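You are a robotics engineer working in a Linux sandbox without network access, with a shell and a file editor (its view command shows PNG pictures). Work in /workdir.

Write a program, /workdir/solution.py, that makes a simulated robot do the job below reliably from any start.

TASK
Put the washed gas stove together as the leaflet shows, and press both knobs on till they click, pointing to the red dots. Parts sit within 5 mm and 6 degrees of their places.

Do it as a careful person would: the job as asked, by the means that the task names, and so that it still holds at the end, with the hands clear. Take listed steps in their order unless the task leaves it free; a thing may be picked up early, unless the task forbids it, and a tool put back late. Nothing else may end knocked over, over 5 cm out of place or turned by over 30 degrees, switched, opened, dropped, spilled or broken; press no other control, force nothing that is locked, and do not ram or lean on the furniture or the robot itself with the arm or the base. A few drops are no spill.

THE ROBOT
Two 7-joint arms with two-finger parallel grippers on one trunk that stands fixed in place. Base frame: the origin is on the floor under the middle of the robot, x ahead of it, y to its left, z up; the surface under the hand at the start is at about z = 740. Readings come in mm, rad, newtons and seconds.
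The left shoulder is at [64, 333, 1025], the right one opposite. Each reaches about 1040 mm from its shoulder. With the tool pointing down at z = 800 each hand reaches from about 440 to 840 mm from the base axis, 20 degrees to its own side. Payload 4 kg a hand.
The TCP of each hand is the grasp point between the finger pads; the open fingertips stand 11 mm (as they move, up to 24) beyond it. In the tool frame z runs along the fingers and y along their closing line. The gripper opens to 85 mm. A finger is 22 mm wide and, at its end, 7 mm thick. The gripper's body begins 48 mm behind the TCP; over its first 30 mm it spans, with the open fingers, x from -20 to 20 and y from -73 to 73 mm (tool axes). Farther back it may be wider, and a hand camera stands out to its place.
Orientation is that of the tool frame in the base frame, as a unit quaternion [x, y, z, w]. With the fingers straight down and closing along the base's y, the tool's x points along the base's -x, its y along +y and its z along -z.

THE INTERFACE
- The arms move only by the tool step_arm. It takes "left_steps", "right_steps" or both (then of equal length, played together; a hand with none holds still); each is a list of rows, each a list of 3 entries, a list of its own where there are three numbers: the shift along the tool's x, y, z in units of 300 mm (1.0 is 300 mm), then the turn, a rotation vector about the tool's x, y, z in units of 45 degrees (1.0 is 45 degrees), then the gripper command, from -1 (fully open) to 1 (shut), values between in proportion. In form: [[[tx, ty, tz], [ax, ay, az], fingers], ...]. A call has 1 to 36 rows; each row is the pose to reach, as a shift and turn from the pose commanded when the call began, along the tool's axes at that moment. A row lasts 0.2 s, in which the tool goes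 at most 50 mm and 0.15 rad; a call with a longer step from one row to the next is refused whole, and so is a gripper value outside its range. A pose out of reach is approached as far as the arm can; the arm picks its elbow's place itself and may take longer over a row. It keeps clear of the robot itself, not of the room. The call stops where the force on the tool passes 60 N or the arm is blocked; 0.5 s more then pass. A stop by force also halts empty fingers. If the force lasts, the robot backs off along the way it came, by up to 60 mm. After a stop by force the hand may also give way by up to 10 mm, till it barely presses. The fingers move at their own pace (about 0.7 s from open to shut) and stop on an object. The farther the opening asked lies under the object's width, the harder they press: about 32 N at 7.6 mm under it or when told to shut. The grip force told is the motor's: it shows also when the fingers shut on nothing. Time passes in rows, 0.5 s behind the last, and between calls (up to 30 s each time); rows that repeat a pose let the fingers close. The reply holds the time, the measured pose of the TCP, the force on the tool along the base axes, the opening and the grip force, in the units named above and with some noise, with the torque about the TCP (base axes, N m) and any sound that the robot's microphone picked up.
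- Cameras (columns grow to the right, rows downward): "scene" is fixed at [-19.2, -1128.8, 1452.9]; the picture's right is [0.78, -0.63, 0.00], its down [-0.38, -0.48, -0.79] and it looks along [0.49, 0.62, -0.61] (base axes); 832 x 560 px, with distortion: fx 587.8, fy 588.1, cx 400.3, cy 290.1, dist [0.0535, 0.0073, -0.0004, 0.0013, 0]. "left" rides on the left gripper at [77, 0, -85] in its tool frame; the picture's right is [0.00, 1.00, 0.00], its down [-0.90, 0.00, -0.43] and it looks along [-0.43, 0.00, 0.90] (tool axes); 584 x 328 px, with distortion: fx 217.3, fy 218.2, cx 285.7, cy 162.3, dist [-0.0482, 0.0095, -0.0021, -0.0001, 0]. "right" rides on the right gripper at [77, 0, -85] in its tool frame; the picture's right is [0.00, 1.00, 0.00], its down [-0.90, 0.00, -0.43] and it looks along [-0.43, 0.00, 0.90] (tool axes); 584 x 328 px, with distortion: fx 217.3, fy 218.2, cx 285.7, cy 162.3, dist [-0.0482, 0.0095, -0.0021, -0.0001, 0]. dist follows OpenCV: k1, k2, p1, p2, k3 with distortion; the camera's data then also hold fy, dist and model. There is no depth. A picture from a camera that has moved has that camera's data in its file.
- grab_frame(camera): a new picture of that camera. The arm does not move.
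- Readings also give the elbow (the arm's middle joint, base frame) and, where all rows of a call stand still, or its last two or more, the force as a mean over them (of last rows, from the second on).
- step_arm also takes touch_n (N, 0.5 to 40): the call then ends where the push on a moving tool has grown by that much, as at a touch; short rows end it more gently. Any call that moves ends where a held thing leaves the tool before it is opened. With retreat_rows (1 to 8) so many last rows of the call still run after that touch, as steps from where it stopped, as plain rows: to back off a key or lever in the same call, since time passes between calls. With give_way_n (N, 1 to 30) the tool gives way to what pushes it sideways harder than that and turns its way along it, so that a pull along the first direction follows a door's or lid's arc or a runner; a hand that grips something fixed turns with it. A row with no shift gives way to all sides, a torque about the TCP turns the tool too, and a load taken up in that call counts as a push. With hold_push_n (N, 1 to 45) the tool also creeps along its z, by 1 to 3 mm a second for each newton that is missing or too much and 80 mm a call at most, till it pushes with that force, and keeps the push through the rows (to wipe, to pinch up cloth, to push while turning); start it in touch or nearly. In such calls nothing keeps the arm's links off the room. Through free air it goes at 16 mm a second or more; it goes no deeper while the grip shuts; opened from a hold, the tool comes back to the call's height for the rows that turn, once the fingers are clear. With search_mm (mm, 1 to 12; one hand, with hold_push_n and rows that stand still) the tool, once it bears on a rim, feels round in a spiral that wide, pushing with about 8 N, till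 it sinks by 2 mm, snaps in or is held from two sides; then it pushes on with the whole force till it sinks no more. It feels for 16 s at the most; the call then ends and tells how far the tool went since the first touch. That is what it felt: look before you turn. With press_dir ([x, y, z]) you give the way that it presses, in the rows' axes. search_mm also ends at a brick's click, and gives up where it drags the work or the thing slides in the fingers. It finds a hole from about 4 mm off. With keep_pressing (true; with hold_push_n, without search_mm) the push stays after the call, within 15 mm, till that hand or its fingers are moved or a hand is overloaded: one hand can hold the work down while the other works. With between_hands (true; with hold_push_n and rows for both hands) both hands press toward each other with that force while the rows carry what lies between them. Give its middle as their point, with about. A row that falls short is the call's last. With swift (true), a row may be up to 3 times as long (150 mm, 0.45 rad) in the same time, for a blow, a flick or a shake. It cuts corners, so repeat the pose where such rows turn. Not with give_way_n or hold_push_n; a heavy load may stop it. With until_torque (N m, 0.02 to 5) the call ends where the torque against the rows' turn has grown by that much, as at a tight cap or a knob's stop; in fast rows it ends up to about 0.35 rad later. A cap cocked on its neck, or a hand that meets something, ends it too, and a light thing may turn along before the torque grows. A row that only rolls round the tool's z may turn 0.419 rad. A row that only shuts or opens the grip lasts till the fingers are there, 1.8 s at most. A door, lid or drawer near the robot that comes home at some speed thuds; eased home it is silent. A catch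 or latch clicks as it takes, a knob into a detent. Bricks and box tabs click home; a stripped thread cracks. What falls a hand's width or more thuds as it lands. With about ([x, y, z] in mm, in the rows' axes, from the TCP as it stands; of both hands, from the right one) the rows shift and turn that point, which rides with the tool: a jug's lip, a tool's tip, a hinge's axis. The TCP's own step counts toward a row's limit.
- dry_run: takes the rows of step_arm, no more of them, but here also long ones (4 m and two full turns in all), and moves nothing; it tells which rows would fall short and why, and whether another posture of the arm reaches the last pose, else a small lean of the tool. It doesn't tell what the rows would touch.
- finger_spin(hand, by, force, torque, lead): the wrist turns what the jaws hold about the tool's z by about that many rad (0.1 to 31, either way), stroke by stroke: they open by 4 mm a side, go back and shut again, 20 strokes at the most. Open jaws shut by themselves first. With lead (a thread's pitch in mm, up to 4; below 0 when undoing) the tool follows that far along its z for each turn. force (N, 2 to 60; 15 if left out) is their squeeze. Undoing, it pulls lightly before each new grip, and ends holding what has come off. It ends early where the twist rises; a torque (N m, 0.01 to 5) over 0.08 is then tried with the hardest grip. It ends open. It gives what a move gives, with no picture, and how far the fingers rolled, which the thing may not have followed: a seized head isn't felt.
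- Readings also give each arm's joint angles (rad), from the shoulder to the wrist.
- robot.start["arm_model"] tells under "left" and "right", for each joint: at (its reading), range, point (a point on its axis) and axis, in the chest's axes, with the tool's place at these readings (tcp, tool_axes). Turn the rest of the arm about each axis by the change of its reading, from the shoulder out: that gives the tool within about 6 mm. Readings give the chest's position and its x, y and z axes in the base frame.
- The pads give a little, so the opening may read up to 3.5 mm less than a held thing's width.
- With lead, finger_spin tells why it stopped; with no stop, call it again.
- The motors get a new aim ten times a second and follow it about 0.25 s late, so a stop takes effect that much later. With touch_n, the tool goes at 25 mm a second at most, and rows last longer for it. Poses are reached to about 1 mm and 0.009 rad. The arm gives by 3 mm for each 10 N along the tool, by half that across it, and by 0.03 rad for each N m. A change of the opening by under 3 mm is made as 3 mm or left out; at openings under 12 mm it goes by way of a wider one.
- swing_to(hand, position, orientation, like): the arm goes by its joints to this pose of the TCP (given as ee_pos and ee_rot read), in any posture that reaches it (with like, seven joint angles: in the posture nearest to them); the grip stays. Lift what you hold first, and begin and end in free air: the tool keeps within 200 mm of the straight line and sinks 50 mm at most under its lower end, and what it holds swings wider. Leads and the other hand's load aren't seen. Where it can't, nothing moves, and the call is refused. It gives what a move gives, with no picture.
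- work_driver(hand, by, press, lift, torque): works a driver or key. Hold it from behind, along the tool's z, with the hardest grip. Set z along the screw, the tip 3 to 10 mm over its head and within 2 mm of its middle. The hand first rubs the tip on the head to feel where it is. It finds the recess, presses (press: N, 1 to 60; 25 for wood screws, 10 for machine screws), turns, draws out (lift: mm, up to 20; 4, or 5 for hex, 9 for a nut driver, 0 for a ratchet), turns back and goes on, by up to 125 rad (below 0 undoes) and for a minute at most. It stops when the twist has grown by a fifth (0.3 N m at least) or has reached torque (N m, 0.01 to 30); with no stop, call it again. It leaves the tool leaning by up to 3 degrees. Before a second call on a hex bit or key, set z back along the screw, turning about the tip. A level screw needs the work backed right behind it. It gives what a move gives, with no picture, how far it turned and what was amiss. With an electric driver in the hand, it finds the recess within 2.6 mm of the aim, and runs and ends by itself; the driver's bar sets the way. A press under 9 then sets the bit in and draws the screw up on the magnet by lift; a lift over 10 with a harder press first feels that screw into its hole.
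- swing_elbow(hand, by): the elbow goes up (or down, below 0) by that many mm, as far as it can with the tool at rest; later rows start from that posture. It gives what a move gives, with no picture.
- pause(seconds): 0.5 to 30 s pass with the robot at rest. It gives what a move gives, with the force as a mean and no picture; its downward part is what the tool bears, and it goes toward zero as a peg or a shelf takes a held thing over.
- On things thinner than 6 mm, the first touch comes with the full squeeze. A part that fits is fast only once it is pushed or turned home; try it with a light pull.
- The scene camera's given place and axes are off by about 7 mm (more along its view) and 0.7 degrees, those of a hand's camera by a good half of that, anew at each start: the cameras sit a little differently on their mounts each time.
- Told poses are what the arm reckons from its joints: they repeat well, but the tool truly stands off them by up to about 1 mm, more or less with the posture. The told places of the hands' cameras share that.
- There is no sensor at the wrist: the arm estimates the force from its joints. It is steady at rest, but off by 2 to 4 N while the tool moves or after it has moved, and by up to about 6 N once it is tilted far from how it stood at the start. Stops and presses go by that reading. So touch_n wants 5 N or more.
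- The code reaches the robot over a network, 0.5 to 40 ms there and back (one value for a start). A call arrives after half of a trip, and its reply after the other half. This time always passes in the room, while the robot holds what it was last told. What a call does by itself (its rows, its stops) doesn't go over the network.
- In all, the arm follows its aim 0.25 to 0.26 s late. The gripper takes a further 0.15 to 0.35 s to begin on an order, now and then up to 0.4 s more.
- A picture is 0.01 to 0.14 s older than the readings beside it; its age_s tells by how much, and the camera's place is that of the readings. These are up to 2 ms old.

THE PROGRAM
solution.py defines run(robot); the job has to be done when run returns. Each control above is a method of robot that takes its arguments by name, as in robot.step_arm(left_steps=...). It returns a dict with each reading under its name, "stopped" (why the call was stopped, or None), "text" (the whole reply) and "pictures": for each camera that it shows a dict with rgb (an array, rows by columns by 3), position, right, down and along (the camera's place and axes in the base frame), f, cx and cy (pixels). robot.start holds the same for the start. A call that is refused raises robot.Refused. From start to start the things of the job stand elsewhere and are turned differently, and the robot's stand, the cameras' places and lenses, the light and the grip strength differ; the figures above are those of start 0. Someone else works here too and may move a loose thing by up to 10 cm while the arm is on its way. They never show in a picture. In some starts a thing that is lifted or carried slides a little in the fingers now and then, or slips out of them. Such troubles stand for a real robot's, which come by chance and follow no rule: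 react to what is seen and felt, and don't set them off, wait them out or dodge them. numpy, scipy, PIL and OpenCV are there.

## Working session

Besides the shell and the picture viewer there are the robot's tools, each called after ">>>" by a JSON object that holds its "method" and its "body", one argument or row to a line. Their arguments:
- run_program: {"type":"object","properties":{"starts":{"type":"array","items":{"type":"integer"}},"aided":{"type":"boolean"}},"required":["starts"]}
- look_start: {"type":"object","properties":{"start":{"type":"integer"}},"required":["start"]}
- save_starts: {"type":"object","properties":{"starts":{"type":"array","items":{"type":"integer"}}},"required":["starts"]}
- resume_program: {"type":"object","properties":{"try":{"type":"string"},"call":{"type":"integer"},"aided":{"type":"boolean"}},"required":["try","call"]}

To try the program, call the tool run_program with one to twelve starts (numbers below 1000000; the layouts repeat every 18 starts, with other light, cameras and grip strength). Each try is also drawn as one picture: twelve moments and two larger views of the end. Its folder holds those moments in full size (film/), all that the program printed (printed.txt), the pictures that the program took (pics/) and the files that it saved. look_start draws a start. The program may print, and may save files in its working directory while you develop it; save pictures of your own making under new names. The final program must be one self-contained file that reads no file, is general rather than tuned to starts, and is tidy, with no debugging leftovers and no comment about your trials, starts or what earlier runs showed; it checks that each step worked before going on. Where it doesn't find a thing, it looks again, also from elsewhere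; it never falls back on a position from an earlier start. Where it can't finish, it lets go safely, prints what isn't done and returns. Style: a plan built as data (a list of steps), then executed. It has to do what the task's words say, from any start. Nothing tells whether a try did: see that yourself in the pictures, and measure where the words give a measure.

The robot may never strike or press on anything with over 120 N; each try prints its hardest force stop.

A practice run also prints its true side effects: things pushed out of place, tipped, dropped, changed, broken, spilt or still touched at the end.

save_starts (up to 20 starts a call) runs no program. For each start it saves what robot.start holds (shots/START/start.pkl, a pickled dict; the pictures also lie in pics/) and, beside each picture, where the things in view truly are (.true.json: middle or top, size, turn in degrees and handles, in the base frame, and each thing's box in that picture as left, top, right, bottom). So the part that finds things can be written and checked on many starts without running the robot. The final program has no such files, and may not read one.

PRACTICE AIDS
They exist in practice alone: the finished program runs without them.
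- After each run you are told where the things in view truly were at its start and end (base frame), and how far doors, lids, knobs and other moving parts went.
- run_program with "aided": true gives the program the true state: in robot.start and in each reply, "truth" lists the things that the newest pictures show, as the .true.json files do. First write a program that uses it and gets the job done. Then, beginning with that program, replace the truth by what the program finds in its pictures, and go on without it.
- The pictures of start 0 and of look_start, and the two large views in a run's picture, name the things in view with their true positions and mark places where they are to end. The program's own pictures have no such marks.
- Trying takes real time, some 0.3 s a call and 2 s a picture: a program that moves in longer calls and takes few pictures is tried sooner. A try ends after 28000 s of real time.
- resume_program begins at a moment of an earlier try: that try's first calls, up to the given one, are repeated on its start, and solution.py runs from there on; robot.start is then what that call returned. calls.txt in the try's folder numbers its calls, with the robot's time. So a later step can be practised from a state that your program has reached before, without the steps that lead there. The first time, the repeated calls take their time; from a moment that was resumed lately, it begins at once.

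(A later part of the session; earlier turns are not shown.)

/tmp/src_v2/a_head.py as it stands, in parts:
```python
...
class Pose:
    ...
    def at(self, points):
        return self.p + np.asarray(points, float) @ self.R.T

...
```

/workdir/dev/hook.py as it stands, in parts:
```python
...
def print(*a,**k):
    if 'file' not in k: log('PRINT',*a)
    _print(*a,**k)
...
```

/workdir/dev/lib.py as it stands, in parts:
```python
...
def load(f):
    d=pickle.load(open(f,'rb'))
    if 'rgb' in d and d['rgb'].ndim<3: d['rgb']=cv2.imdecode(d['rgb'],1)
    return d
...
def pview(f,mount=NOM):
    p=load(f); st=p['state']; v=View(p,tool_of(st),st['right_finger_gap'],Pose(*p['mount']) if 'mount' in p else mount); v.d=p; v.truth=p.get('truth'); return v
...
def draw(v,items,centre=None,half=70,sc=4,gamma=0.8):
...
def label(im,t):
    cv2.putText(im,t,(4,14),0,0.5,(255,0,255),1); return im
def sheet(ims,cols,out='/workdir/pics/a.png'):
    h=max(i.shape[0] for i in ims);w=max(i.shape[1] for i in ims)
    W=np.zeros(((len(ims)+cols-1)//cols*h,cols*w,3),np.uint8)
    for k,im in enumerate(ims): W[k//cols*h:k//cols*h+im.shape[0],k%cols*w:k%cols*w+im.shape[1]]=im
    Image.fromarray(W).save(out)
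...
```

```bash
cd /workdir && sed -n 1,290p src/f_job.py
```

```text
# ----------------------------------------------------------------------------- the job

LEVEL = 4.0     # a part that slants less than this counts as upright


class Load:
    """A part in the fingers. A slide is a shift (ahead, left, up) and a turn about the pads."""

    def __init__(self, kind, grip, pose, view):
        """The view shows the part in the shut fingers while it still stands at about this pose."""
        self.kind, self.grip = kind, grip
        pads = Pose(view.tool.at((tip_length(grip.width) - 4) * Z), pose.R).spun(hand_yaw(pose.inverse() @ view.tool))
        self.pads, self.held = view.tool.inverse() @ pads, pads.inverse() @ pose
        self.slide = self.at_rest = np.zeros(6)
        shift = self.measure(view, (6, 0.01, 0.01, 0.01, 0.01, 0.01))[0]
        self.held = self.held.shifted((shift if abs(shift) > 2 else shift / 2) * X)
        self.at_rest = self.measure(view, grip.play)

    def after(self, slide):
        return self.pads @ Pose(np.zeros(3)).nudged(slide) @ self.held

    @property
    def pose(self):
        """In the tool's frame."""
        return self.after(self.slide)

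    def measure(self, view, play):
        """The slide that fits the picture best, of those that the play makes likely."""
        def choices(k, step):
            return step * np.arange(-int(3 * play[k] / step), int(3 * play[k] / step) + 1)

        shifts = np.array([(x, 0, z) for x in choices(0, 0.8) for z in choices(2, 0.8)])
        guesses = []
        for swing in [(a, b, 0) for a in choices(3, 2.0) for b in choices(4, 2.0)]:
            pose = view.tool @ self.after(np.r_[0, 0, 0, swing])
            slides = np.column_stack([shifts, np.tile(swing, (len(shifts), 1))])
            scores = (view.match(self.kind.outline, pose.p + shifts @ (view.tool @ self.pads).R.T, pose.R)
                      - 0.05 * np.linalg.norm(slides / play, axis=1))
            guesses.append((scores.max(), slides[scores.argmax()]))
        fits = [adjust(lambda x: [(view, None, self.kind.outline, view.tool @ self.after(x))], play, start)
                for start in (self.slide + self.at_rest, max(guesses, key=lambda guess: guess[0])[1])]
        return max(fits, key=lambda x: self.score(view, x) - 0.03 * np.linalg.norm(x / play))

    def score(self, view, slide):
        return Sighting(self.kind, view.tool @ self.after(slide), view).score

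    def follow(self, view):
        """Take note if the part has slid; returns whether it shows in the fingers."""
        slide = self.measure(view, self.grip.play)
        score = self.score(view, slide)
        if score > self.score(view, self.slide + self.at_rest) + 0.1:
            self.slide = slide - self.at_rest
        return score > 0.55 * self.kind.sure


def grasp_pose(part, grip, yaw, lean, side):
    """The tool's pose for one way of taking a part."""
    sine = np.sin(np.radians(lean))
    tips = (heading(yaw) * (grip.ahead + 12 * sine) + heading(yaw + 90) * side * grip.beside
            + (grip.tips + 11 * abs(sine)) * Z)
    return part @ hand_pose(tips, yaw, lean) @ Pose(-tip_length(grip.width) * Z)


def backed_off(tool, by=65.0):
    return tool @ Pose(-by * Z)


def ahead_of(tool):
    """The level direction in which the camera looks."""
    return heading(hand_yaw(tool))


class Job:
    def __init__(self, robot):
        self.arm, self.idle_arm = Arm(robot, "right"), Arm(robot, "left")
        self.stove = None
        self.loose = []         # sightings of the parts that still lie about
        self.fitted = {}        # (kind, side): pose
        self.vacated = []       # roomy places that a part was taken from
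        self.load = None
        self.left_at = None     # where a part left the fingers without being checked
        self.setbacks = 0       # with the part that is being fitted

    # --- the room

    @property
    def tray_z(self):
        return self.stove.p[2] - STOVE_HEIGHT + TRAY_FLOOR

    def off_stove(self, points):
        """Level distance from the stove's body; below zero over it."""
        return (np.abs(self.stove.inverse().at(points)[..., :2] - STOVE_MIDDLE) - STOVE_HALF).max(-1)

    def off_leaflet(self, points):
        q = self.stove.inverse().at(points)
        return np.maximum(np.abs(q[..., 1]) - LEAFLET_HALF,
                          LEAFLET_FROM + (q[..., 2] + STOVE_HEIGHT) / LEAFLET_RISE - q[..., 0])

    def obstacles(self, but=None):
        """Posts (x, y, top, radius) of all that stands about."""
        things = ([(STOVE_BULK, self.stove)] + [(kind.bulk, pose) for (kind, _), pose in self.fitted.items()]
                  + [(s.kind.bulk, s.pose) for s in self.loose if s is not but])
        return np.vstack([np.column_stack([pose.at(bulk[:, :3]), bulk[:, 3]]) for bulk, pose in things])

    def room(self, tool, opening, but=None):
        """The least distance of the hand from anything."""
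        points, things = tool.at(hand_points(opening)), self.obstacles(but)
        things = things[apart(things[:, :3], tool.p) < 260]
        beside = apart(points[:, None], things[:, :3]) - things[:, 3]
        return min(np.maximum(beside, points[:, 2:] - things[:, 2]).min(initial=99),
                   np.maximum(self.off_stove(points), points[:, 2] - self.stove.p[2] + 8).min(),
                   self.off_leaflet(points).min(), points[:, 2].min() - self.tray_z + 10)

    # --- getting about

    def raised(self, tool):
        """The pose lifted until the hand and its load pass over everything on the stove."""
        points = hand_points(self.load.grip.width if self.load else 0.0)
        if self.load:
            points = np.vstack([points, self.load.pose.at(spots(0, self.load.kind.radius))])
        return within_reach(tool.shifted(max(0.0, self.obstacles()[:, 2].max() + 20 - tool.at(points)[:, 2].min()) * Z))

    def route(self, goal):
        """Up, across in front of the leaflet, and down."""
        start, end = self.raised(self.arm.pose), self.raised(goal)
        way = [start] if np.linalg.norm(start.p - self.arm.pose.p) > 3 else []
        if apart(start.p, end.p) > 100:
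            between = interpolate(start, [end], 20, 180)
            places = self.stove.inverse().at([pose.p for pose in between])
            near = np.flatnonzero((np.abs(places[:, 1]) < LEAFLET_HALF + 70) & (places[:, 0] > 55))
            for k in sorted({near[0], near[-1]}) if len(near) else []:
                way.append(between[k].shifted((55 - places[k, 0]) * self.stove.R[:, 0]))
        return way + [end] + ([goal] if np.linalg.norm(end.p - goal.p) > 0.1 else [])

    def travel(self, goal):
        self.arm.move(self.route(goal), 30 if self.load else 45)

    def first_feasible(self, options, opening, path, but=None):
        """Of (cost, tool pose) options the cheapest with room for the hand and within the arm's reach."""
        rated = []
        for cost, tool in sorted(options, key=lambda option: option[0]):
            if len(rated) >= 8 and cost > min(r[0] for r in rated):
                break
            yaw, stops = hand_yaw(tool), path(tool)
            if YAW_RANGE[0] <= yaw <= YAW_RANGE[1] and all(apart(within_reach(q).p, q.p) < 0.01 for q in stops):
                room = self.room(tool, opening, but)
                if room > 2:
                    rated.append((cost + 0.5 * max(0, 10 - room), tool, stops))
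        for _, tool, stops in sorted(rated, key=lambda r: r[0])[:8]:
            if self.arm.can_reach(self.route(stops[0]) + stops[1:]):
                return tool
        return None

    def effort(self, tool):
        """What speaks against a pose of the hand: a long turn, a yaw near the wrist's stops, a slant."""
        yaw = hand_yaw(tool)
        return (abs(yaw - hand_yaw(self.arm.pose)) / 120 + max(0, 10 - yaw, yaw - 190) / 40
                + Pose(tool.p, tool.R @ DOWN).slant / 6)

    # --- finding

    def park(self):
        self.idle_arm.move([hand_pose([330, 330, 1100], 0)])

    def learn_stove(self):
        """Find the stove, and use it to learn how the camera really sits on the hand."""
        self.arm.opening = 85
        for x, y in ((460, -390), (460, -150), (460, -630), (600, -390), (340, -390)):
            self.arm.move([within_reach(hand_pose([x, y, 1070], 0, -8))])
            views = [self.arm.look()]
            rough = find_stove(views[0])
            if rough:
                break
        else:
            raise Lost("the stove is not to be seen")
        for yaw, lean, angle in ((0, -25, 20), (0, 0, 12), (0, 20, 10), (90, -15, 24), (180, 0, 16), (180, 20, 12)):
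            self.arm.move([rough @ viewpoint(-20 * X, 220, yaw, lean, angle)])
            views.append(self.arm.look())
        self.stove, self.arm.mount = calibrate(views, rough)

    def lookout(self, spot, distance, yaw, leans=(-10, 0, 10, 20)):
        """A pose from which to see a place, with the first of these leans at which the arm gets about there."""
        for lean in leans:
            goal = viewpoint(spot, distance, yaw, lean, 20)
            if apart(within_reach(goal).p, goal.p) < 25:
                break
        goal = self.raised(goal)
        while self.room(goal, 85) < 20:
            goal = within_reach(goal.shifted(-15 * self.stove.R[:, 0] + 5 * Z))
        return goal

    def look_from(self, goal):
        self.arm.opening = 85
        self.travel(goal)
        return self.arm.look()

    def look_over(self, spot, distance, yaw=None):
        """Look down on a place and note the parts that stand upright on the counter there; returns those."""
        if yaw is None:
            yaw = 45 if self.stove.inverse().at(spot)[1] > -LEAFLET_HALF else 20
        view = self.look_from(self.lookout(spot, distance, yaw))
        eye, about = view.camera.p, Pose(np.r_[spot[:2], self.tray_z])

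        def in_view(grid):
            passing = grid + (eye - grid) * (self.stove.p[2] - self.tray_z) / (eye[2] - self.tray_z)
            return (self.off_stove(grid) > 0) & (self.off_stove(passing) > 0) & (self.off_leaflet(grid) > 0)

        wanted = {kind for kind, side in SEATS if (kind, side) not in self.fitted}
        seen = distinct([s for kind in wanted for s in candidates(view, kind, about, distance, where=in_view)
                         if s.score > kind.sure])
        self.loose = [s for s in self.loose if s.pose.slant > LEVEL or apart(s.pose.p, eye) > 200
                      or not view.sees(s.pose.at(s.kind.face)).all()]
        return self.note(seen)

    def look_round(self, spot, kind):
        """Look at a place from all sides for a part that may lean or lie on its side; returns what is found."""
        target, views = np.r_[spot[:2], max(spot[2], self.stove.p[2] - 25)], []
        for yaw in np.clip(bearing(spot - SHOULDER) + np.array([250, 170, 90, 10]), *YAW_RANGE):
            goal = self.lookout(target, 225, yaw, (12, 0, -12))
            if self.arm.can_reach(self.route(goal)):
                views.append(self.look_from(goal))
        levels = [z for z, near in ((self.tray_z, self.off_stove(spot) > -100),
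                                    (self.stove.p[2] + 8, self.off_stove(spot) < 100)) if near]
        found = distinct(find_askew(views, kind, [np.r_[spot[:2], z] for z in levels], 150))
        trace("round", locals())
        fitted = [pose.p for (other, _), pose in self.fitted.items() if other is kind]
        return self.note([s for s in found if all(apart(p, s.pose.p) > 15 for p in fitted)])

    def note(self, seen):
        """Let fresh sightings take the place of older ones of the same things."""
        def same(old, new):
            return apart(old.pose.p, new.pose.p) < (old.kind.radius if old.kind is new.kind else 15)

        self.loose = seen + [old for old in self.loose if not any(same(old, new) for new in seen)]
        return seen

    def beside_stove(self, side, x=20.0, y=420.0):
        return np.r_[self.stove.at([x, side * y, 0])[:2], self.tray_z]

    def survey(self):
        for side in (LEFT, RIGHT):
            self.look_over(self.beside_stove(side), 340, 90)

    def searches(self, kind, side, upset):
        """Ever wider searches for a part, each as the spot looked at and the sightings made."""
        seat = self.seat(kind, side).p
        known = sorted((s.pose.p for s in self.loose if s.kind is kind), key=lambda p: apart(p, seat))
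        for spot in known[:1] if self.left_at is None else [self.left_at]:
            if not upset:
                yield spot, self.look_over(spot, 250)
            yield spot, self.look_round(spot, kind)
        for x, y in ((20, 420), (20, 600), (20, 260)):
            for spot in (self.beside_stove(side, x, y), self.beside_stove(-side, x, y)):
                yield spot, self.look_over(spot, 340, 90)
        for way in (side, -side):
            for spot in (self.stove.at([-25, 115 * way, 0]), self.beside_stove(way, 0, 370)):
                yield spot, self.look_round(spot, kind)

    def locate(self, kind, side, upset=False):
        """A fresh sighting of a part; one that has been upset need not stand upright."""
        for spot, seen in self.searches(kind, side, upset):
            seen = [s for s in seen if s.kind is kind]
            if seen:
                part = min(seen, key=lambda s: apart(s.pose.p, spot))
                self.left_at = part.pose.p if upset else None
                return part
        raise Lost(f"the {kind.name} is not to be seen")

    # --- picking

    def choose_grasp(self, part, grip):
        """The tool's pose for taking a part, or None. A strong lean gives the camera a poor view of it."""
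        ways = product(np.arange(0.0, 360, grip.step), np.arange(-grip.lean, grip.lean + 1, 8),
                       (1, -1) if grip.beside else (1,))
        tools = [(lean, grasp_pose(part.pose, grip, yaw, lean, side)) for yaw, lean, side in ways]
        return self.first_feasible([(self.effort(tool) + max(0, lean - 24) / 2, tool) for lean, tool in tools],
                                   grip.opening, lambda tool: [backed_off(tool), tool, tool.shifted(30 * Z)], but=part)

    def size_up(self, part):
        """The pose of a part, from its sighting and a second look from close by."""
        kind, view = part.kind, self.arm.look()
        near = candidates(view, kind, part.pose, 8, spacing=3)
        if not near or near[0].score < 0.85 * kind.sure or apart(near[0].pose.p, part.pose.p) > 6:
            raise Mishap(f"the {kind.name} is no longer where it was")
        pose = refine([part.view, view], kind.outline, near[0].pose, (3, 3, 3, 3, 3, 3))
        trace("size", locals())
        for z in (self.tray_z, COUNTER_Z, self.stove.p[2]):
            if abs(pose.p[2] - z) < 3.3 and kind.radius * np.radians(pose.slant) < 3.4:
                upright = level_pose([*pose.p[:2], z], pose.yaw)
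```

```bash
cd /workdir && sed -n 290,560p src/f_job.py; cat dev/hook.py dev/drop.py
```

```text
                upright = level_pose([*pose.p[:2], z], pose.yaw)
                pose = refine([part.view, view], kind.outline, upright, (2, 2, 0, 0, 0, 2))
                break
        spin = (part.pose.inverse() @ pose).yaw
        return pose.spun((wrap(spin, kind.period) if kind.period else 0) - spin)

    def pick(self, part, grip):
        kind, tool = part.kind, self.choose_grasp(part, grip)
        if tool is None:
            raise Mishap(f"there is no way to take the {kind.name}")
        self.arm.opening = grip.opening
        self.travel(backed_off(tool))
        pose = self.size_up(part)
        tool = pose @ part.pose.inverse() @ tool
        self.arm.move([backed_off(tool, 40)])
        if self.arm.feel(tool, 9) and np.linalg.norm(self.arm.pose.p - tool.p) > 3:
            self.arm.move([backed_off(tool)], 15)
            raise Mishap(f"the fingers met something beside the {kind.name}")
        self.arm.fingers(0)
        load = None
        if abs(self.arm.gap - grip.width) < 3:
            view = self.arm.look()
            load = Load(kind, grip, pose.shifted(((view.tool.p - tool.p) @ tool.R[:, 1]) * tool.R[:, 1]), view)
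        if not load or not load.follow(view):
            self.arm.fingers(grip.opening)
            self.arm.move([backed_off(tool)], 15)
            raise Mishap(f"the fingers missed the {kind.name}")
        self.load, self.left_at = load, None
        trace("load", locals())
        self.loose.remove(part)
        if kind is DRIP_TRAY and self.off_stove(pose.p) > 0:
            self.vacated.append(pose.p)
        self.arm.move([self.arm.pose.shifted(30 * Z)], 10)

    def holding(self):
        return self.load.grip.width - 3 < self.arm.gap

    def check_load(self):
        """Measure how the part sits in the fingers; returns the view."""
        kind, view = self.load.kind, self.arm.look()
        if not self.holding():
            raise Mishap(f"the {kind.name} slipped out of the fingers")
        shown = self.load.follow(view)
        trace("load", locals())
        if not shown:
            raise Mishap(f"the {kind.name} does not show in the fingers")
        return view

    # --- placing

    def seat(self, kind, side):
        at = (STEM_AT if kind is KNOB else SOCKET_AT)[side] + kind.seat * Z
        return self.stove @ level_pose(at, 45 if kind is SUPPORT else 0)

    def choose_placing(self, place, step, lift):
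        """The pose near place, turned in such steps, at which the load is best put down; or None."""
        back = self.load.pose.inverse()
        tools = [place.spun(yaw) @ back for yaw in np.arange(0.0, 360, step)]
        tool = self.first_feasible([(self.effort(t), t) for t in tools], self.load.grip.width + 14,
                                   lambda t: [t.shifted(lift * Z + self.load.kind.aside * ahead_of(t)), t])
        return tool and tool @ self.load.pose

    def aim(self, view, kind, side):
        """Where a part has to go, by what it goes on or round."""
        seat = self.seat(kind, side).p
        if kind is KNOB:
            outline, at = STEM, self.stove.at(STEM_AT[side])
        elif kind in (DRIP_TRAY, HEAD[side]):
            outline, at = SOCKET[side], self.stove.at(SOCKET_AT[side])
        else:
            below = DRIP_TRAY if kind is SUPPORT else HEAD[side]
            outline, at = below.shell or below.body, self.seat(below, side).p
        found = [refine([view], outline, pose, (2, 2, 0, 0, 0, 0)) for pose in scan(view, outline, Pose(at), 6)]
        score = view.match(outline, found[0].p, found[0].R, strict=True) if found else 0
        trace("aim", locals())
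        if score < 0.3:
            raise Mishap(f"the seat of the {kind.name} is not where it was")
        return seat + (found[0].p - at) * (0.6 if kind is SUPPORT else 1)

    def place(self, side):
        kind = self.load.kind
        caged = kind is CAP[side] and (SUPPORT, side) in self.fitted
        lift = (SUPPORT.height if caged else kind.entry) - kind.seat + 5
        goal = self.choose_placing(self.seat(kind, side), kind.period or 15, lift + 10)
        if goal is None:
            raise Mishap(f"there is no way to bring the {kind.name} to its seat")

        def tool(up, ahead=0.0):
            pose = goal @ self.load.pose.inverse()
            return pose.shifted(up * Z + ahead * ahead_of(pose))

        def down():
            return self.arm.pose.p[2] < tool(0).p[2] + 4

        self.travel(self.raised(tool(lift + 10, kind.aside)))
        self.check_load()
        self.arm.move([tool(lift + (10 if kind.aside else 2), kind.aside)], 15)
        goal = Pose(self.aim(self.check_load(), kind, side), goal.R)
        for _ in range(3):
            self.arm.settle(tool(lift))
            self.check_load()
            if apart(self.arm.pose.p, tool(lift).p) < 0.8:
                break
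        clicks = self.arm.clicks
        self.arm.feel(tool(-3), 6, pace=3)
        trace("down", locals())
        if not down() and kind.aside and self.holding():
            self.arm.push(10, 5, search_mm=4)
            trace("search", locals())
        if not down() or not self.holding():
            trouble = "did not go down on its seat"
        elif kind is KNOB and not self.press_home(clicks):
            trouble = "did not click"
        else:
            return self.let_go()
        self.arm.move([self.arm.pose.shifted((lift + 5) * Z)], 8)
        raise Mishap(f"the {kind.name} {trouble}")

    def press_home(self, clicks):
        """Press the load on firmly; returns whether it has clicked since the arm had counted so many clicks."""
        for force in (26, 36):
            self.arm.push(force, 10)
            if self.arm.clicks > clicks:
                return True
        return False

    def let_go(self):
        tool, self.left_at = self.arm.pose, self.arm.pose.at(self.load.pose.p)
        opening, self.load = self.load.grip.width + 14, None
        self.arm.fingers(opening)
        self.arm.move([tool.shifted(25 * Z)], 8)

    def set_down(self):
        """Put the load down on a free place that the arm reaches well, a knob turned so that it is easily taken."""
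        kind, things = self.load.kind, self.obstacles()
        places = self.vacated + [self.beside_stove(side, x, y) for side in (LEFT, RIGHT)
                                 for x in (-60, 0) for y in (380, 450)]
        places.sort(key=lambda p: apart(p, self.arm.pose.p) + 300 * all(p is not v for v in self.vacated))
        goals = (self.choose_placing(level_pose(p, 30), step, 25) for p in places
                 if (apart(things[:, :3], p) - things[:, 3]).min() > kind.radius + 20
                 for step in ((360, 15) if kind is KNOB and self.can_turn_to(level_pose(p, 30)) else (15,)))
        goal = next(filter(None, goals), None)
        if goal is None:
            raise Mishap(f"there is no room to put the {kind.name} down")
        self.travel((goal @ self.load.pose.inverse()).shifted(25 * Z))
        self.load.follow(self.arm.look())
        self.arm.feel((goal @ self.load.pose.inverse()).shifted(-8 * Z), 6, pace=3)
        self.let_go()

    def can_turn_to(self, place):
        return 0 < hand_yaw(place @ self.load.pose.inverse()) < 230

    def shows_seated(self, view, kind, side):
        seat, outline = self.seat(kind, side), kind.shell or kind.outline
        fits = [refine([view], outline, pose, (2, 2, 0, 0, 0, 2)) for pose in [seat] + scan(view, outline, seat, 7)]
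        scores = [view.match(outline, pose.p, pose.R, strict=True) for pose in fits]
        pose, score = fits[np.argmax(scores)], max(scores)
        trace("seat", locals())
        return (score > 0.7 * kind.sure and apart(pose.p, seat.p) < 4
                and (not kind.period or abs(wrap(pose.yaw - seat.yaw)) < 4))

    def seated(self, kind, side):
        """Look whether a part sits where it should; in doubt from a second side."""
        yaw = hand_yaw(self.arm.pose)
        for yaw, distance in ((yaw, 190), (yaw + (50 if yaw < 90 else -50), 220)):
            self.travel(self.raised(viewpoint(self.seat(kind, side).p, distance, yaw, 0, 14)))
            if self.shows_seated(self.arm.look(), kind, side):
                return True
        return False

    def fit(self, kind, side):
        part = self.locate(kind, side, upset=self.left_at is not None or self.setbacks > 1)
        if part.pose.slant > LEVEL or (kind is KNOB and not self.choose_grasp(part, kind.grip)):
            self.fetch(part)
            part = self.locate(kind, side)
        self.pick(part, kind.grip)
        self.place(side)
        if not self.seated(kind, side):
            raise Mishap(f"the {kind.name} does not show on its seat")
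        self.fitted[kind, side], self.left_at, self.setbacks = self.seat(kind, side), None, 0

    def fetch(self, part):
        """Stand a part upright within easy reach. Only an upright hand can take a knob by its bar."""
        self.pick(part, KNOB_BY_BASE if part.kind is KNOB else part.kind.grip)
        self.set_down()

    def confirm(self, kind, side):
        """Look whether later work has left a part in its place, and fit it again if not."""
        if (kind, side) in self.fitted and not self.seated(kind, side):
            self.left_at = self.fitted.pop((kind, side)).p
        if (kind, side) not in self.fitted:
            self.fit(kind, side)

    def recover(self):
        """After a mishap: take stock of what the hand holds."""
        self.setbacks += 1
        if self.load and not self.holding():
            p = self.arm.pose.at(self.load.pose.p)
            self.left_at = np.r_[p[:2], self.stove.p[2] if self.off_stove(p) < 0 else self.tray_z]
            self.load = None
        if self.load:
            self.set_down()

    def withdraw(self):
        if self.load:
            self.set_down()
        if self.stove:
            self.travel(hand_pose(self.stove.at([-40, -150, 230]), 20))


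# ----------------------------------------------------------------------------- the plan

SEATS = [(DRIP_TRAY, LEFT), (DRIP_TRAY, RIGHT), (LARGE_HEAD, LEFT), (SMALL_HEAD, RIGHT),
         (LARGE_CAP, LEFT), (SMALL_CAP, RIGHT), (SUPPORT, LEFT), (SUPPORT, RIGHT), (KNOB, LEFT), (KNOB, RIGHT)]
ON_TOP = SEATS[4:]
SIDE_NAMES = {LEFT: "left", RIGHT: "right"}
PATIENCE = 6


@dataclass(frozen=True)
class Step:
    what: str
    action: object
    arguments: tuple = ()


LAST_STEP = Step("take the hand clear", Job.withdraw)


def make_plan():
    return ([Step("take the left hand out of the way", Job.park),
             Step("find the stove", Job.learn_stove),
             Step("look over the washed parts", Job.survey)]
            + [Step(f"fit the {kind.name} on the {SIDE_NAMES[side]}", Job.fit, (kind, side))
               for kind, side in SEATS]
            + [Step(f"check the {kind.name} on the {SIDE_NAMES[side]}", Job.confirm, (kind, side))
               for kind, side in ON_TOP]
            + [LAST_STEP])


def carry_out(job, step):
    """Try a step until it has worked or the patience is spent; returns whether it has worked."""
    spent = 0
    while spent < PATIENCE:
        try:
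            if spent:
                job.recover()
            step.action(job, *step.arguments)
            return True
        except (Mishap, job.arm.robot.Refused) as trouble:
            print(f"{step.what}: {trouble}")
            spent += getattr(trouble, "cost", 1)
    return False


def run(robot):
    job, plan = Job(robot), make_plan()
    for number, step in enumerate(plan):
        if not carry_out(job, step):
            undone = plan[number:-1] if carry_out(job, LAST_STEP) else plan[number:]
            print("Not done:", "; ".join(left.what for left in undone) or "nothing")
            return
    print("The stove is put together.")

# ---- dev hooks
import pickle, time, sys
np.set_printoptions(precision=1,suppress=True,linewidth=200)
TN={'drip tray':DRIP_TRAY,'large burner head':LARGE_HEAD,'small burner head':SMALL_HEAD,'large brass burner cap':LARGE_CAP,'small brass burner cap':SMALL_CAP,'pan support':SUPPORT,'stove knob':KNOB}
LOG=open('log.txt','w'); N=[0]; TRUTH=[None]; JOB=[None]
def log(*a): print('%5.0f p%03d'%(JOB[0].arm.reply['t'] if JOB[0] else 0,N[0]),*a,file=LOG,flush=True)
def pk(p): return None if p is None else (p.p,p.R)
def _look(self):
    r=self.robot.grab_frame(camera=self.side); pic=r['pictures'][self.side]; N[0]+=1; TRUTH[0]=r.get('truth')
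    d=dict(pic); d['state']={k:v for k,v in self.reply.items() if k not in('pictures','arm_model','truth')}; d['truth']=r.get('truth'); d['mount']=pk(self.mount)
    j=JOB[0]; d['stove']=pk(j.stove); d['load']=j.load and (j.load.kind.name,j.load.grip.width,pk(j.load.pose)); d['by']=[sys._getframe(k).f_code.co_name for k in (1,2,3)]
    d['rgb']=cv2.imencode('.png',np.asarray(pic['rgb']))[1]
    pickle.dump(d,open('p%03d.pkl'%N[0],'wb'))
    return View(pic,self.pose,self.gap,self.mount)
Arm.look=_look
def true_of(kind,p):
    T=[t for t in TRUTH[0] or [] if TN.get(t['name']) is kind]
    if not T: return ''
    t=min(T,key=lambda t:apart(np.array(t['centre']),p)); return 'true-est %s tilt %s'%(np.array(t['centre'])-p,t['tilt'])
def mid(s): return s.pose.at(s.kind.height/2*Z)
def rv(R): return Rotation.from_matrix(R).as_rotvec(degrees=True)
def trace(what,L):
    j=JOB[0]; r=j.arm.reply
    if what=='load':
        T=L['view'].tool; k=L['kind']; P=T@j.load.pose; m=P.at(k.height/2*Z)
        C=[t for t in TRUTH[0] or [] if TN.get(t['name']) is k]
        if C:
            t=min(C,key=lambda t:apart(np.array(t['centre']),m)); e=(np.array(t['centre'])-m)@(T@j.load.pads).R
            log(' load',k.name,'gap',j.arm.gap,'err',e,'tilt',t['tilt'],'est %.0f'%P.slant,'dyaw %.0f'%wrap(t['yaw']+90-P.yaw,k.period) if k.period else '','slide %s'%j.load.slide if j.load.slide.any() else '','<<<<' if np.abs(e).max()>2 or abs(t['tilt']-P.slant)>2 else '')
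        else: log(' load',k.name,'gap',j.arm.gap,'slide %s'%j.load.slide if j.load.slide.any() else '')
    elif what=='aim': log(' aim %.2f'%L['score'],L['found'] and L['found'][0].p-L['at'])
    elif what in('down','search'): log(' '+what,j.arm.pose.p-L['tool'](0).p,r['right_force'],r['stopped'] and r['stopped'][29:60],r.get('heard'),'yaw %.0f'%hand_yaw(j.arm.pose))
    elif what=='press': log(' press',j.arm.pose.p,r['right_force'],r.get('heard'),r['stopped'],'gap',j.arm.gap)
    elif what=='seat': log(' seat',L['kind'].name,'%.2f'%L['score'],L['pose'].p-L['seat'].p,'%.1f'%L['pose'].yaw,true_of(L['kind'],L['pose'].at(L['kind'].height/2*Z)))
    elif what=='size': log(' size',L['kind'].name,'%.2f'%L['near'][0].score,L['pose'].p,'slant %.1f'%L['pose'].slant,true_of(L['kind'],L['pose'].at(L['kind'].height/2*Z)))
    elif what=='askew': pass
    elif what=='round':
        T=[(t['centre'],t['tilt']) for t in TRUTH[0] or [] if TN.get(t['name']) is L['kind']]
        log('round',L['kind'].name,L['spot'],[('%.2f'%s.score,mid(s),round(s.pose.slant)) for s in L['found']],T)
    else: log(' '+what,L)
def wrapm(name,after):
    f=getattr(Job,name)
    def g(self,*a,**k):
        JOB[0]=self; r=f(self,*a,**k); after(self,r,*a); return r
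    setattr(Job,name,g)
wrapm('park',lambda s,r:None)
wrapm('learn_stove',lambda s,r:log('stove',s.stove.p,round(s.stove.yaw,2),s.arm.mount.p,rv(s.arm.mount.R)*10))
wrapm('look_over',lambda s,r,*a:log('over',a[0],['%s %.2f %s'%(x.kind.name,x.score,x.pose.p.round()) for x in r]))
wrapm('choose_grasp',lambda s,r,*a:log('grasp',a[0].kind.name,r and (r.p,round(hand_yaw(r)),round(Pose(r.p,r.R@DOWN).slant))))
_print=print
def print(*a,**k):
    if 'file' not in k: log('PRINT',*a)
    _print(*a,**k)
_play=Arm.play
def play(self,poses,**o):
    r=_play(self,poses,**o)
    if self.reply.get('heard') or (r and not o): log('  heard/stop',self.reply.get('heard'),r,self.pose.p)
    return r
Arm.play=play
def _end(s,r,*a):
    if s.stove: log('END')
wrapm('withdraw',_end)

# ---- dev: let go at random points of the carry
import random
RND=[None]; DROPS={}
_travel=Job.travel
def travel(self,goal):
    if RND[0] is None: RND[0]=random.Random(repr(self.arm.robot.start['right_ee_pos']))
    L=self.load
    if L and sys._getframe(1).f_code.co_name=='place' and DROPS.get((L.kind,len(self.fitted)),0)<NDROP.get(L.kind,0):
        DROPS[L.kind,len(self.fitted)]=DROPS.get((L.kind,len(self.fitted)),0)+1
        poses,last=[],self.arm.pose
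        for g in self.route(goal): poses+=interpolate(last,[g],30,7.5)+[g]; last=g
        k=RND[0].randrange(1,len(poses)+1); poses=poses[:k+2]; poses+=[poses[-1]]*2
        if len(poses)>22: self.arm.play(poses[:-22]); poses=poses[-22:]
        rows=self.arm._steps(poses)['right_steps']
        for r in rows[-4:]: r[2]=1-2*min(85,L.grip.width+10)/85
        self.arm.reply=self.arm.robot.step_arm(right_steps=rows); log('DROP',L.kind.name,k,'at',poses[-3].p,self.arm.reply.get('heard'))
        self.arm.fingers(0); DROPPED[0]=L.kind
        raise Mishap('dropped')
    return _travel(self,goal)
Job.travel=travel; DROPPED=[None]
def _rest(s,r,*a):
    if DROPPED[0]:
        log('REST',[(t['centre'],t['tilt'],t['foot_top_z']) for t in TRUTH[0] or [] if TN.get(t['name']) is DROPPED[0]]); DROPPED[0]=None

NDROP={k:1 for k in KINDS}; PATIENCE=4
```

```bash
cd /workdir && ls runs/032_start3 | head -5; ls runs/032_start3 | tail -8; tail -40 runs/032_start3/log.txt | cut -c1-220; tail -25 runs/032_start3/calls.txt | cut -c1-200
```

```text
calls.txt
film
film.png
log.txt
p001.pkl
p151.pkl
p152.pkl
p153.pkl
p154.pkl
p155.pkl
pics
printed.txt
solution.py
 1043 p133 grasp pan support (array([ 408.8, -687.9,  801.8]), 30, 0)
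 1046 p134  size pan support 0.81 [ 365.4 -712.6  743.4] slant 0.1 
 1053 p135  load pan support gap 3.5 
 1061 p136  load pan support gap 3.5 
 1065 p137  load pan support gap 3.5 
 1065 p137  aim 0.65 [-0.   0.3  0. ]
 1070 p138  load pan support gap 3.5 
 1074 p138  down [-0.1  0.3  0.7] [-2.1, -0.1, -1.3] : the force on the tool changed None yaw 45
 1080 p139  seat pan support 0.81 [-0.3  0.8 -0. ] 45.1 
 1085 p140 over [545.1 162.6 743.2] ['knob 0.94 [545. 162. 744.]']
 1085 p140 grasp knob None
 1085 p140 grasp knob (array([545.3, 162.4, 770. ]), 52, 0)
 1088 p141  size knob 0.90 [544.5 162.3 745.2] slant 0.5 
 1095 p142  load knob gap 35.2 
 1113 p144 over [350.3   5.8 743.4] ['knob 0.91 [351.   7. 744.]']
 1113 p144 grasp knob (array([350.7,   6.8, 783.2]), 30, 0)
 1116 p145  size knob 0.92 [350.5   6.8 744.4] slant 1.8 
 1123 p146  load knob gap 9.9 
 1130 p146 DROP knob 16 at [ 325.  -296.3  925.8] None
 1132 p146 PRINT fit the knob on the left: dropped
 1145 p149 round knob [ 324.9 -295.8  813.9] [('0.90', array([ 324.8, -290.9,  826.5]), 1)] []
 1145 p149 grasp knob (array([ 324.7, -290.6,  853.8]), -1, 1)
 1145 p149 grasp knob (array([ 324.7, -290.6,  853.8]), -1, 1)
 1181 p150  size knob 0.91 [ 324.7 -291.3  814. ] slant 2.1 
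 1188 p151  load knob gap 9.9 
 1192 p152  load knob gap 9.9 
 1194 p153  load knob gap 9.9 
 1194 p153  aim 0.98 [0.1 0.8 0. ]
 1199 p154  load knob gap 9.9 
 1201 p154  down [-0.2  0.   1.2] [-0.9, -0.5, 2.2] : the force on the tool changed None yaw 0
 1204 p154   heard/stop snap None [ 301.8 -295.5  855.7]
 1204 p154  press [ 301.8 -295.5  855.7] [-5.4, -0.3, 24.6] snap None gap 9.9
 1210 p155  seat knob 0.93 [0.4 0.8 0. ] 0.4 
 1213 p155 PRINT fit the knob on the right: the arm fell short of its goal
 1214 p155 PRINT fit the knob on the right: the arm fell short of its goal
 1214 p155 round knob [ 515.9 -862.5  743.5] [] []
 1215 p155 PRINT fit the knob on the right: the arm fell short of its goal
 1215 p155 round knob [ 515.9 -862.5  743.5] [] []
 1216 p155 PRINT fit the knob on the right: the arm fell short of its goal
 1218 p155 PRINT Not done: fit the knob on the right; check the large burner cap on the left; check the small burner cap on the right; check the pan support on the left; check the pan support on the right; check the knob
563 1194.1 s grab_frame
564 1196.0 s step_arm
565 1197.3 s step_arm
566 1198.6 s step_arm
567 1198.7 s grab_frame
568 1201.0 s step_arm
569 1203.6 s step_arm
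570 1204.7 s step_arm
571 1206.6 s step_arm
572 1208.6 s step_arm
573 1210.3 s step_arm
574 1210.3 s grab_frame
575 1213.3 s step_arm
576 1214.0 s step_arm
577 1214.1 s dry_run
578 1214.1 s dry_run
579 1214.2 s dry_run
580 1214.2 s dry_run
581 1215.0 s step_arm
582 1215.0 s dry_run
583 1215.1 s dry_run
584 1215.1 s dry_run
585 1215.2 s dry_run
586 1215.9 s step_arm
587 1217.8 s step_arm
```

```bash
cd /workdir && cat dev/lib.py; python - <<'E'
import pickle,glob,numpy as np
np.set_printoptions(precision=2,suppress=True,linewidth=200)
s=pickle.load(open('shots/100/start.pkl','rb'))
for j in s['arm_model']['right']['joints'] if isinstance(s['arm_model']['right'],dict) and 'joints' in s['arm_model']['right'] else [s['arm_model']['right']]: print(j)
for f in sorted(glob.glob('runs/032_start3/p*.pkl'))[-16:]:
    d=pickle.load(open(f,'rb')); st=d['state']
    print(f[-8:],d['by'],np.array(st['right_ee_pos']),np.array(st.get('right_joint angles')),np.array(st['right_elbow']))
E
```

```text
import pickle,glob,json,sys,time
from PIL import Image
for _f in sorted(glob.glob('/workdir/src/*.py')): exec(compile(open(_f).read(),_f,'exec'))
def load(f):
    d=pickle.load(open(f,'rb'))
    if 'rgb' in d and d['rgb'].ndim<3: d['rgb']=cv2.imdecode(d['rgb'],1)
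    return d
def trace(*a): pass
def tool_of(st,h='right'): return Pose(np.array(st[h+'_ee_pos'],float),Rotation.from_quat(st[h+'_ee_rot']).as_matrix())
NOM=Pose(np.zeros(3))
def mount_of(x): return NOM.nudged(np.asarray(x,float))
def pview(f,mount=NOM):
    p=load(f); st=p['state']; v=View(p,tool_of(st),st['right_finger_gap'],Pose(*p['mount']) if 'mount' in p else mount); v.d=p; v.truth=p.get('truth'); return v
def sview(i,h):
    s=load(f'/workdir/shots/{i}/start.pkl'); v=View(s['pictures'][h],tool_of(s,h),s[h+'_finger_gap'],NOM)
    v.truth=json.load(open(f'/workdir/shots/{i}/pics/000_{h}.true.json'))['things']; return v
TN={'drip tray':DRIP_TRAY,'large burner head':LARGE_HEAD,'small burner head':SMALL_HEAD,'large brass burner cap':LARGE_CAP,'small brass burner cap':SMALL_CAP,'pan support':SUPPORT,'stove knob':KNOB}
def draw(v,items,centre=None,half=70,sc=4,gamma=0.8):
    if centre is None: u0,v0,w,h=0,0,640,360
    else:
        u,vv=v.pixels(np.array(centre,float)); u0,v0,w,h=int(u-half),int(vv-half),2*half,2*half
    im=cv2.warpAffine(v.rgb,np.array([[sc,0,-u0*sc],[0,sc,-v0*sc]],float),(int(w*sc),int(h*sc)),flags=cv2.INTER_CUBIC)
    im=np.ascontiguousarray((255*(np.clip(im,0,255)/255)**gamma).astype(np.uint8))
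    cols=[(255,0,0),(0,255,0),(255,0,255),(0,255,255),(255,255,0)]
    for k,(o,pose) in enumerate(items):
        uv,n=v.trace(o,pose.p,pose.R); free=v.cells(uv)[2]
        for q,f in zip((uv-[u0,v0])*sc,free): cv2.circle(im,(int(round(q[0])),int(round(q[1]))),1,cols[k%5] if f else (90,90,255),-1)
    return np.ascontiguousarray(im[::-1,::-1])
def label(im,t):
    cv2.putText(im,t,(4,14),0,0.5,(255,0,255),1); return im
def sheet(ims,cols,out='/workdir/pics/a.png'):
    h=max(i.shape[0] for i in ims);w=max(i.shape[1] for i in ims)
    W=np.zeros(((len(ims)+cols-1)//cols*h,cols*w,3),np.uint8)
    for k,im in enumerate(ims): W[k//cols*h:k//cols*h+im.shape[0],k%cols*w:k%cols*w+im.shape[1]]=im
    Image.fromarray(W).save(out)
np.set_printoptions(precision=2,suppress=True,linewidth=200)
def calof(d):
    a=pickle.load(open(d+'cal.pk','rb')); return Pose(a[0],a[1]),Pose(a[2],a[3])
{'at': [0.26983, 0.2913, 0.89274, 1.57394, -0.22951, 1.38597, -2.49617], 'range': [[-3.05433, 3.05433], [-2.19911, 2.19911], [-3.05433, 3.05433], [0.03491, 2.53073], [-3.05433, 3.05433], [-2.04204, 2.04204], [-3.05433, 3.05433]], 'point': [[60.0, -330.0, -128.4], [61.4, -335.2, 0.0], [121.4, -325.2, 201.5], [183.2, -304.0, 401.6], [350.5, -422.0, 362.0], [433.8, -484.4, 342.6], [434.0, -484.3, 175.1]], 'axis': [[0.0, 0.0, 1.0], [-0.2666, 0.9638, 0.0], [-0.2769, -0.0766, -0.9578], [0.5517, 0.8034, -0.2237], [-0.7858, 0.5907, 0.1832], [0.6008, 0.7994, -0.0001], [-0.0004, 0.0004, 1.0]], 'slides': [False, False, False, False, False, False, False], 'tcp': [434.0, -484.4, 33.1], 'tool_axes': [[-1.0, -0.0009, -0.0004], [-0.0009, 1.0, -0.0004], [0.0004, -0.0004, -1.0]]}
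p140.pkl ['look_from', 'look_over', 'g'] [538.6 157.  909.9] [ 0.96  1.11  0.77  0.55 -0.68  1.62 -2.95] [ 282.   -22.9 1208. ]
p141.pkl ['size_up', 'pick', 'fetch'] [545.4 162.3 834.7] [ 0.98  1.19  0.77  0.63 -0.7   1.48 -2.79] [ 284.    -8.1 1176.9]
p142.pkl ['pick', 'fetch', 'fit'] [544.5 162.6 769.7] [ 0.99  1.25  0.74  0.71 -0.72  1.35 -2.75] [ 284.    3. 1152.]
p143.pkl ['set_down', 'fetch', 'fit'] [351.3   4.7 794.7] [ 1.23  0.71  0.56  1.86 -0.55  0.73 -1.66] [ 159.1  -71.  1341.2]
p144.pkl ['look_from', 'look_over', 'g'] [363.   18.  910.7] [ 1.36  0.75  0.93  1.49 -0.55  1.37 -2.72] [ 127.2  -47.1 1329. ]
p145.pkl ['size_up', 'pick', 'fit'] [351.    7.  847.8] [ 1.47  0.72  0.96  1.83 -0.72  0.98 -2.81] [  98.  -50. 1336.]
p146.pkl ['pick', 'fit', 'carry_out'] [350.4   7.2 783.3] [ 1.4   0.83  0.85  1.88 -0.84  0.84 -2.73] [ 120.   -22.2 1305.1]
p147.pkl ['look_from', 'look_round', 'searches'] [ 351.  -296.7  937.3] [ 0.7   0.3   0.78  1.99 -0.22  1.15  0.15] [ 164.2 -251.9 1425.1]
p148.pkl ['look_from', 'look_round', 'searches'] [ 328.7 -322.   937.8] [ 0.79  0.15  1.12  2.2  -0.38  1.02 -0.87] [ 116.  -287.1 1440. ]
p149.pkl ['look_from', 'look_round', 'searches'] [ 300.2 -303.5  937.7] [ 0.31 -0.16  0.23  2.42 -0.01  0.67 -2.9 ] [  -2.1 -356.  1440. ]
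p150.pkl ['size_up', 'pick', 'fit'] [ 323.6 -289.9  919. ] [-1.86 -0.61 -1.43  2.21 -0.67  1.12 -2.37] [ 119.  -92. 1367.]
p151.pkl ['pick', 'fit', 'carry_out'] [ 325.  -290.9  853.5] [-2.05 -0.67 -1.68  2.32 -0.87  0.94 -2.18] [ 172.   -87.2 1350. ]
p152.pkl ['check_load', 'place', 'fit'] [ 325.9 -296.2  925.7] [-1.87 -0.58 -1.43  2.2  -0.65  1.12 -2.36] [ 119.1 -100.  1371.9]
p153.pkl ['check_load', 'place', 'fit'] [ 324.9 -297.4  883.4] [-1.99 -0.62 -1.58  2.28 -0.75  1.   -2.27] [ 150.1  -97.  1364.2]
p154.pkl ['check_load', 'place', 'fit'] [ 300.9 -295.2  872.9] [-1.94 -0.61 -1.55  2.35 -0.77  0.95 -2.24] [ 138.  -95. 1366.]
p155.pkl ['seated', 'fit', 'carry_out'] [ 332.7 -296.3  915.9] [-1.93 -0.61 -1.49  2.19 -0.68  1.11 -2.34] [ 135.  -97. 1367.]
```

```bash
cd /workdir && python - <<'E'
import pickle,glob,numpy as np
np.set_printoptions(precision=2,suppress=True,linewidth=200)
for d in sorted(glob.glob('runs/02[89]_*')+glob.glob('runs/03[02]_*')):
    Q=[]
    for f in sorted(glob.glob(d+'/p[0-9]*.pkl')):
        st=pickle.load(open(f,'rb'))['state']; Q.append(st['right_joint angles'])
    if Q: Q=np.array(Q); print(d[5:],Q.min(0),Q.max(0))
E
grep -n "small burner cap" runs/032_start13/log.txt | cut -c1-200
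```

```text
029_start102 [-0.88  0.06 -0.15  0.5  -0.97  0.58 -3.06] [ 1.17  1.28  1.16  2.26  0.24  1.68 -0.02]
029_start117 [-0.97  0.03 -0.14  0.49 -1.18  0.6  -2.93] [1.42 1.34 1.52 2.39 0.31 1.81 0.29]
029_start118 [-0.87  0.18  0.27  0.51 -1.01  0.57 -2.91] [ 1.22  1.34  1.38  2.28 -0.02  1.68  0.27]
029_start126 [-0.72  0.14  0.15  0.51 -1.03  0.56 -3.04] [ 1.4   1.29  1.28  2.26 -0.01  1.71  0.18]
029_start128 [-0.78  0.08 -0.21  0.5  -0.84  0.51 -3.03] [ 1.32  1.27  1.25  2.28  0.25  1.76 -0.02]
029_start158 [-0.86  0.1  -0.17  0.5  -0.98  0.53 -3.02] [ 1.19  1.28  1.29  2.27  0.23  1.71 -0.02]
029_start161 [-0.81  0.11 -0.13  0.49 -1.03  0.5  -3.06] [ 1.38  1.32  1.36  2.27  0.2   1.75 -0.01]
029_start165 [-0.73 -0.03 -0.06  0.51 -0.83  0.52 -3.08] [1.47 1.27 1.62 2.41 0.26 1.75 0.02]
029_start167 [-0.72  0.09  0.14  0.5  -0.9   0.55 -2.96] [1.12 1.31 1.31 2.26 0.1  1.74 0.1 ]
029_start45 [-0.95 -0.02  0.08  0.49 -1.25  0.63 -2.89] [1.54 1.36 1.7  2.39 0.26 1.85 0.34]
030_start200 [-0.77  0.08  0.15  0.48 -0.83  0.54 -3.03] [1.34 1.27 1.26 2.27 0.1  1.75 0.09]
030_start201 [-0.71 -0.04  0.11  0.5  -0.81  0.53 -3.08] [1.51 1.27 1.63 2.4  0.21 1.74 0.07]
030_start202 [-0.79  0.18 -0.27  0.48 -1.03  0.57 -3.06] [ 1.29  1.3   1.26  2.12  0.21  1.76 -0.09]
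030_start203 [-0.69  0.3   0.59  0.5  -1.22  0.79 -2.87] [ 1.3   1.36  1.69  2.27 -0.21  1.79  0.3 ]
030_start204 [-0.73 -0.04 -0.23  0.52 -0.86  0.55 -3.05] [ 1.41  1.28  1.59  2.41  0.32  1.63 -0.02]
030_start205 [-0.93  0.14 -0.17  0.5  -0.9   0.53 -2.98] [1.18 1.28 1.02 2.27 0.23 1.75 0.09]
030_start206 [-0.88  0.01 -0.06  0.51 -0.83  0.51 -2.95] [1.38 1.26 1.31 2.4  0.27 1.77 0.17]
030_start207 [-0.98  0.03 -0.47  0.49 -1.12  0.53 -3.01] [1.44 1.29 1.52 2.39 0.39 1.82 0.19]
030_start208 [-0.86  0.21  0.42  0.5  -1.03  0.68 -3.06] [ 1.31  1.34  1.46  2.28 -0.1   1.74  0.35]
030_start209 [-0.94  0.1  -0.39  0.5  -1.11  0.56 -3.  ] [1.19 1.33 1.06 2.27 0.32 1.75 0.03]
030_start210 [-0.84  0.25  0.41  0.5  -1.24  0.6  -2.98] [ 1.34  1.35  1.61  2.27 -0.13  1.73  0.21]
030_start211 [-0.73  0.13  0.13  0.5  -0.87  0.54 -2.99] [1.15 1.28 1.28 2.27 0.07 1.67 0.07]
032_start13 [-0.76 -0.05 -0.1   0.48 -0.79  0.55 -3.06] [1.25 1.26 0.99 2.32 0.23 1.78 1.14]
032_start16 [-0.95  0.19 -0.39  0.5  -0.86  0.34 -3.  ] [1.01 1.24 1.19 2.03 0.29 1.96 1.04]
032_start3 [-2.05 -0.67 -1.68  0.5  -0.87 -0.   -3.06] [1.55 1.25 1.21 2.42 0.36 1.73 0.99]
032_start8 [-1.01 -0.03 -0.07  0.5  -0.89  0.54 -2.96] [1.45 1.22 1.35 2.28 0.2  2.   0.94]
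2:   32 p008 over [496.   78.3 743.9] ['small burner cap 0.97 [458. 114. 744.]', 'knob 0.87 [670. 150. 744.]', 'pan support 0.80 [668.  14. 744.]', 'drip tray 0.74 [485. -18. 745.]', 'small burner hea
4:   52 p010 over [484.9 -17.9 744.8] ['knob 0.89 [670. 150. 744.]', 'drip tray 0.77 [484. -18. 745.]', 'small burner cap 0.76 [457. 112. 744.]', 'small burner head 0.76 [565. 135. 744.]', 'pan suppor
56:  372 p050 over [565.4 135.3 744. ] ['small burner cap 0.91 [457. 115. 743.]', 'knob 0.87 [670. 150. 743.]', 'pan support 0.81 [667.  14. 743.]', 'small burner head 0.79 [565. 136. 744.]']
66:  466 p059 over [480.1 -15.1 744.2] ['small burner head 0.89 [480. -15. 744.]', 'knob 0.82 [670. 150. 744.]', 'small burner cap 0.78 [456. 112. 744.]', 'pan support 0.60 [668.  14. 743.]']
93:  601 p079 over [456.3 112.3 743.8] ['small burner cap 0.94 [457. 115. 744.]', 'pan support 0.75 [668.  14. 744.]']
94:  601 p079 grasp small burner cap (array([456.9, 115.4, 768.6]), 45, 0)
95:  605 p080  size small burner cap 0.83 [457.6 116.1 743.6] slant 5.2 
96:  612 p081  load small burner cap gap 47.5 
97:  617 p081 DROP small burner cap 3 at [457.1 114.7 902.1] thud
98:  619 p081 PRINT fit the small burner cap on the right: dropped
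99:  633 p084 round small burner cap [457.7 116.  743.9] [('0.87', array([394.9, 194.2, 747.4]), 7)] []
100:  633 p084 grasp small burner cap (array([395.5, 193.7, 763.8]), 147, 1)
101:  650 p085  size small burner cap 0.89 [392.9 194.9 736.4] slant 7.0 
102:  656 p086  load small burner cap gap 47.2 
103:  675 p088 over [480.  -14.8 742.2] ['knob 0.87 [674. 150. 744.]', 'small burner cap 0.76 [481. -15. 743.]', 'pan support 0.63 [670.  14. 744.]']
104:  675 p088 grasp small burner cap (array([480.9, -15.3, 768.3]), 45, 0)
105:  678 p089  size small burner cap 0.81 [480.8 -15.3 743.3] slant 4.3 
106:  685 p090  load small burner cap gap 47.5 
107:  692 p091  load small burner cap gap 47.5 
108:  694 p092  load small burner cap gap 47.5 
110:  696 p093  load small burner cap gap 47.5 
112:  704 p094  seat small burner cap 0.98 [ 1.1  0.9 -0. ] -0.1 
197: 1180 p158  seat small burner cap 0.99 [ 1.3 -0.1 -0. ] -0.1 
```

```bash
cd /workdir && OMP_NUM_THREADS=1 python - <<'E'
exec(open('dev/lib.py').read())
d='runs/032_start13/'
ims=[]
for n,c in ((79,[457,115,755]),(80,[457,115,755]),(81,[457,115,755]),(85,[394,195,752]),(88,[481,-15,755]),(89,[481,-15,755]),(90,[481,-15,755])):
    v=pview(d+'p%03d.pkl'%n); ims.append(label(draw(v,[],c,half=45,sc=4),str(n)))
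v=pview(d+'p094.pkl'); st=Pose(*v.d['stove']); ims.append(label(draw(v,[],st.at([0,-125,35]),half=45,sc=4),'94'))
sheet(ims,4)
E
```

```text
(no output)
```

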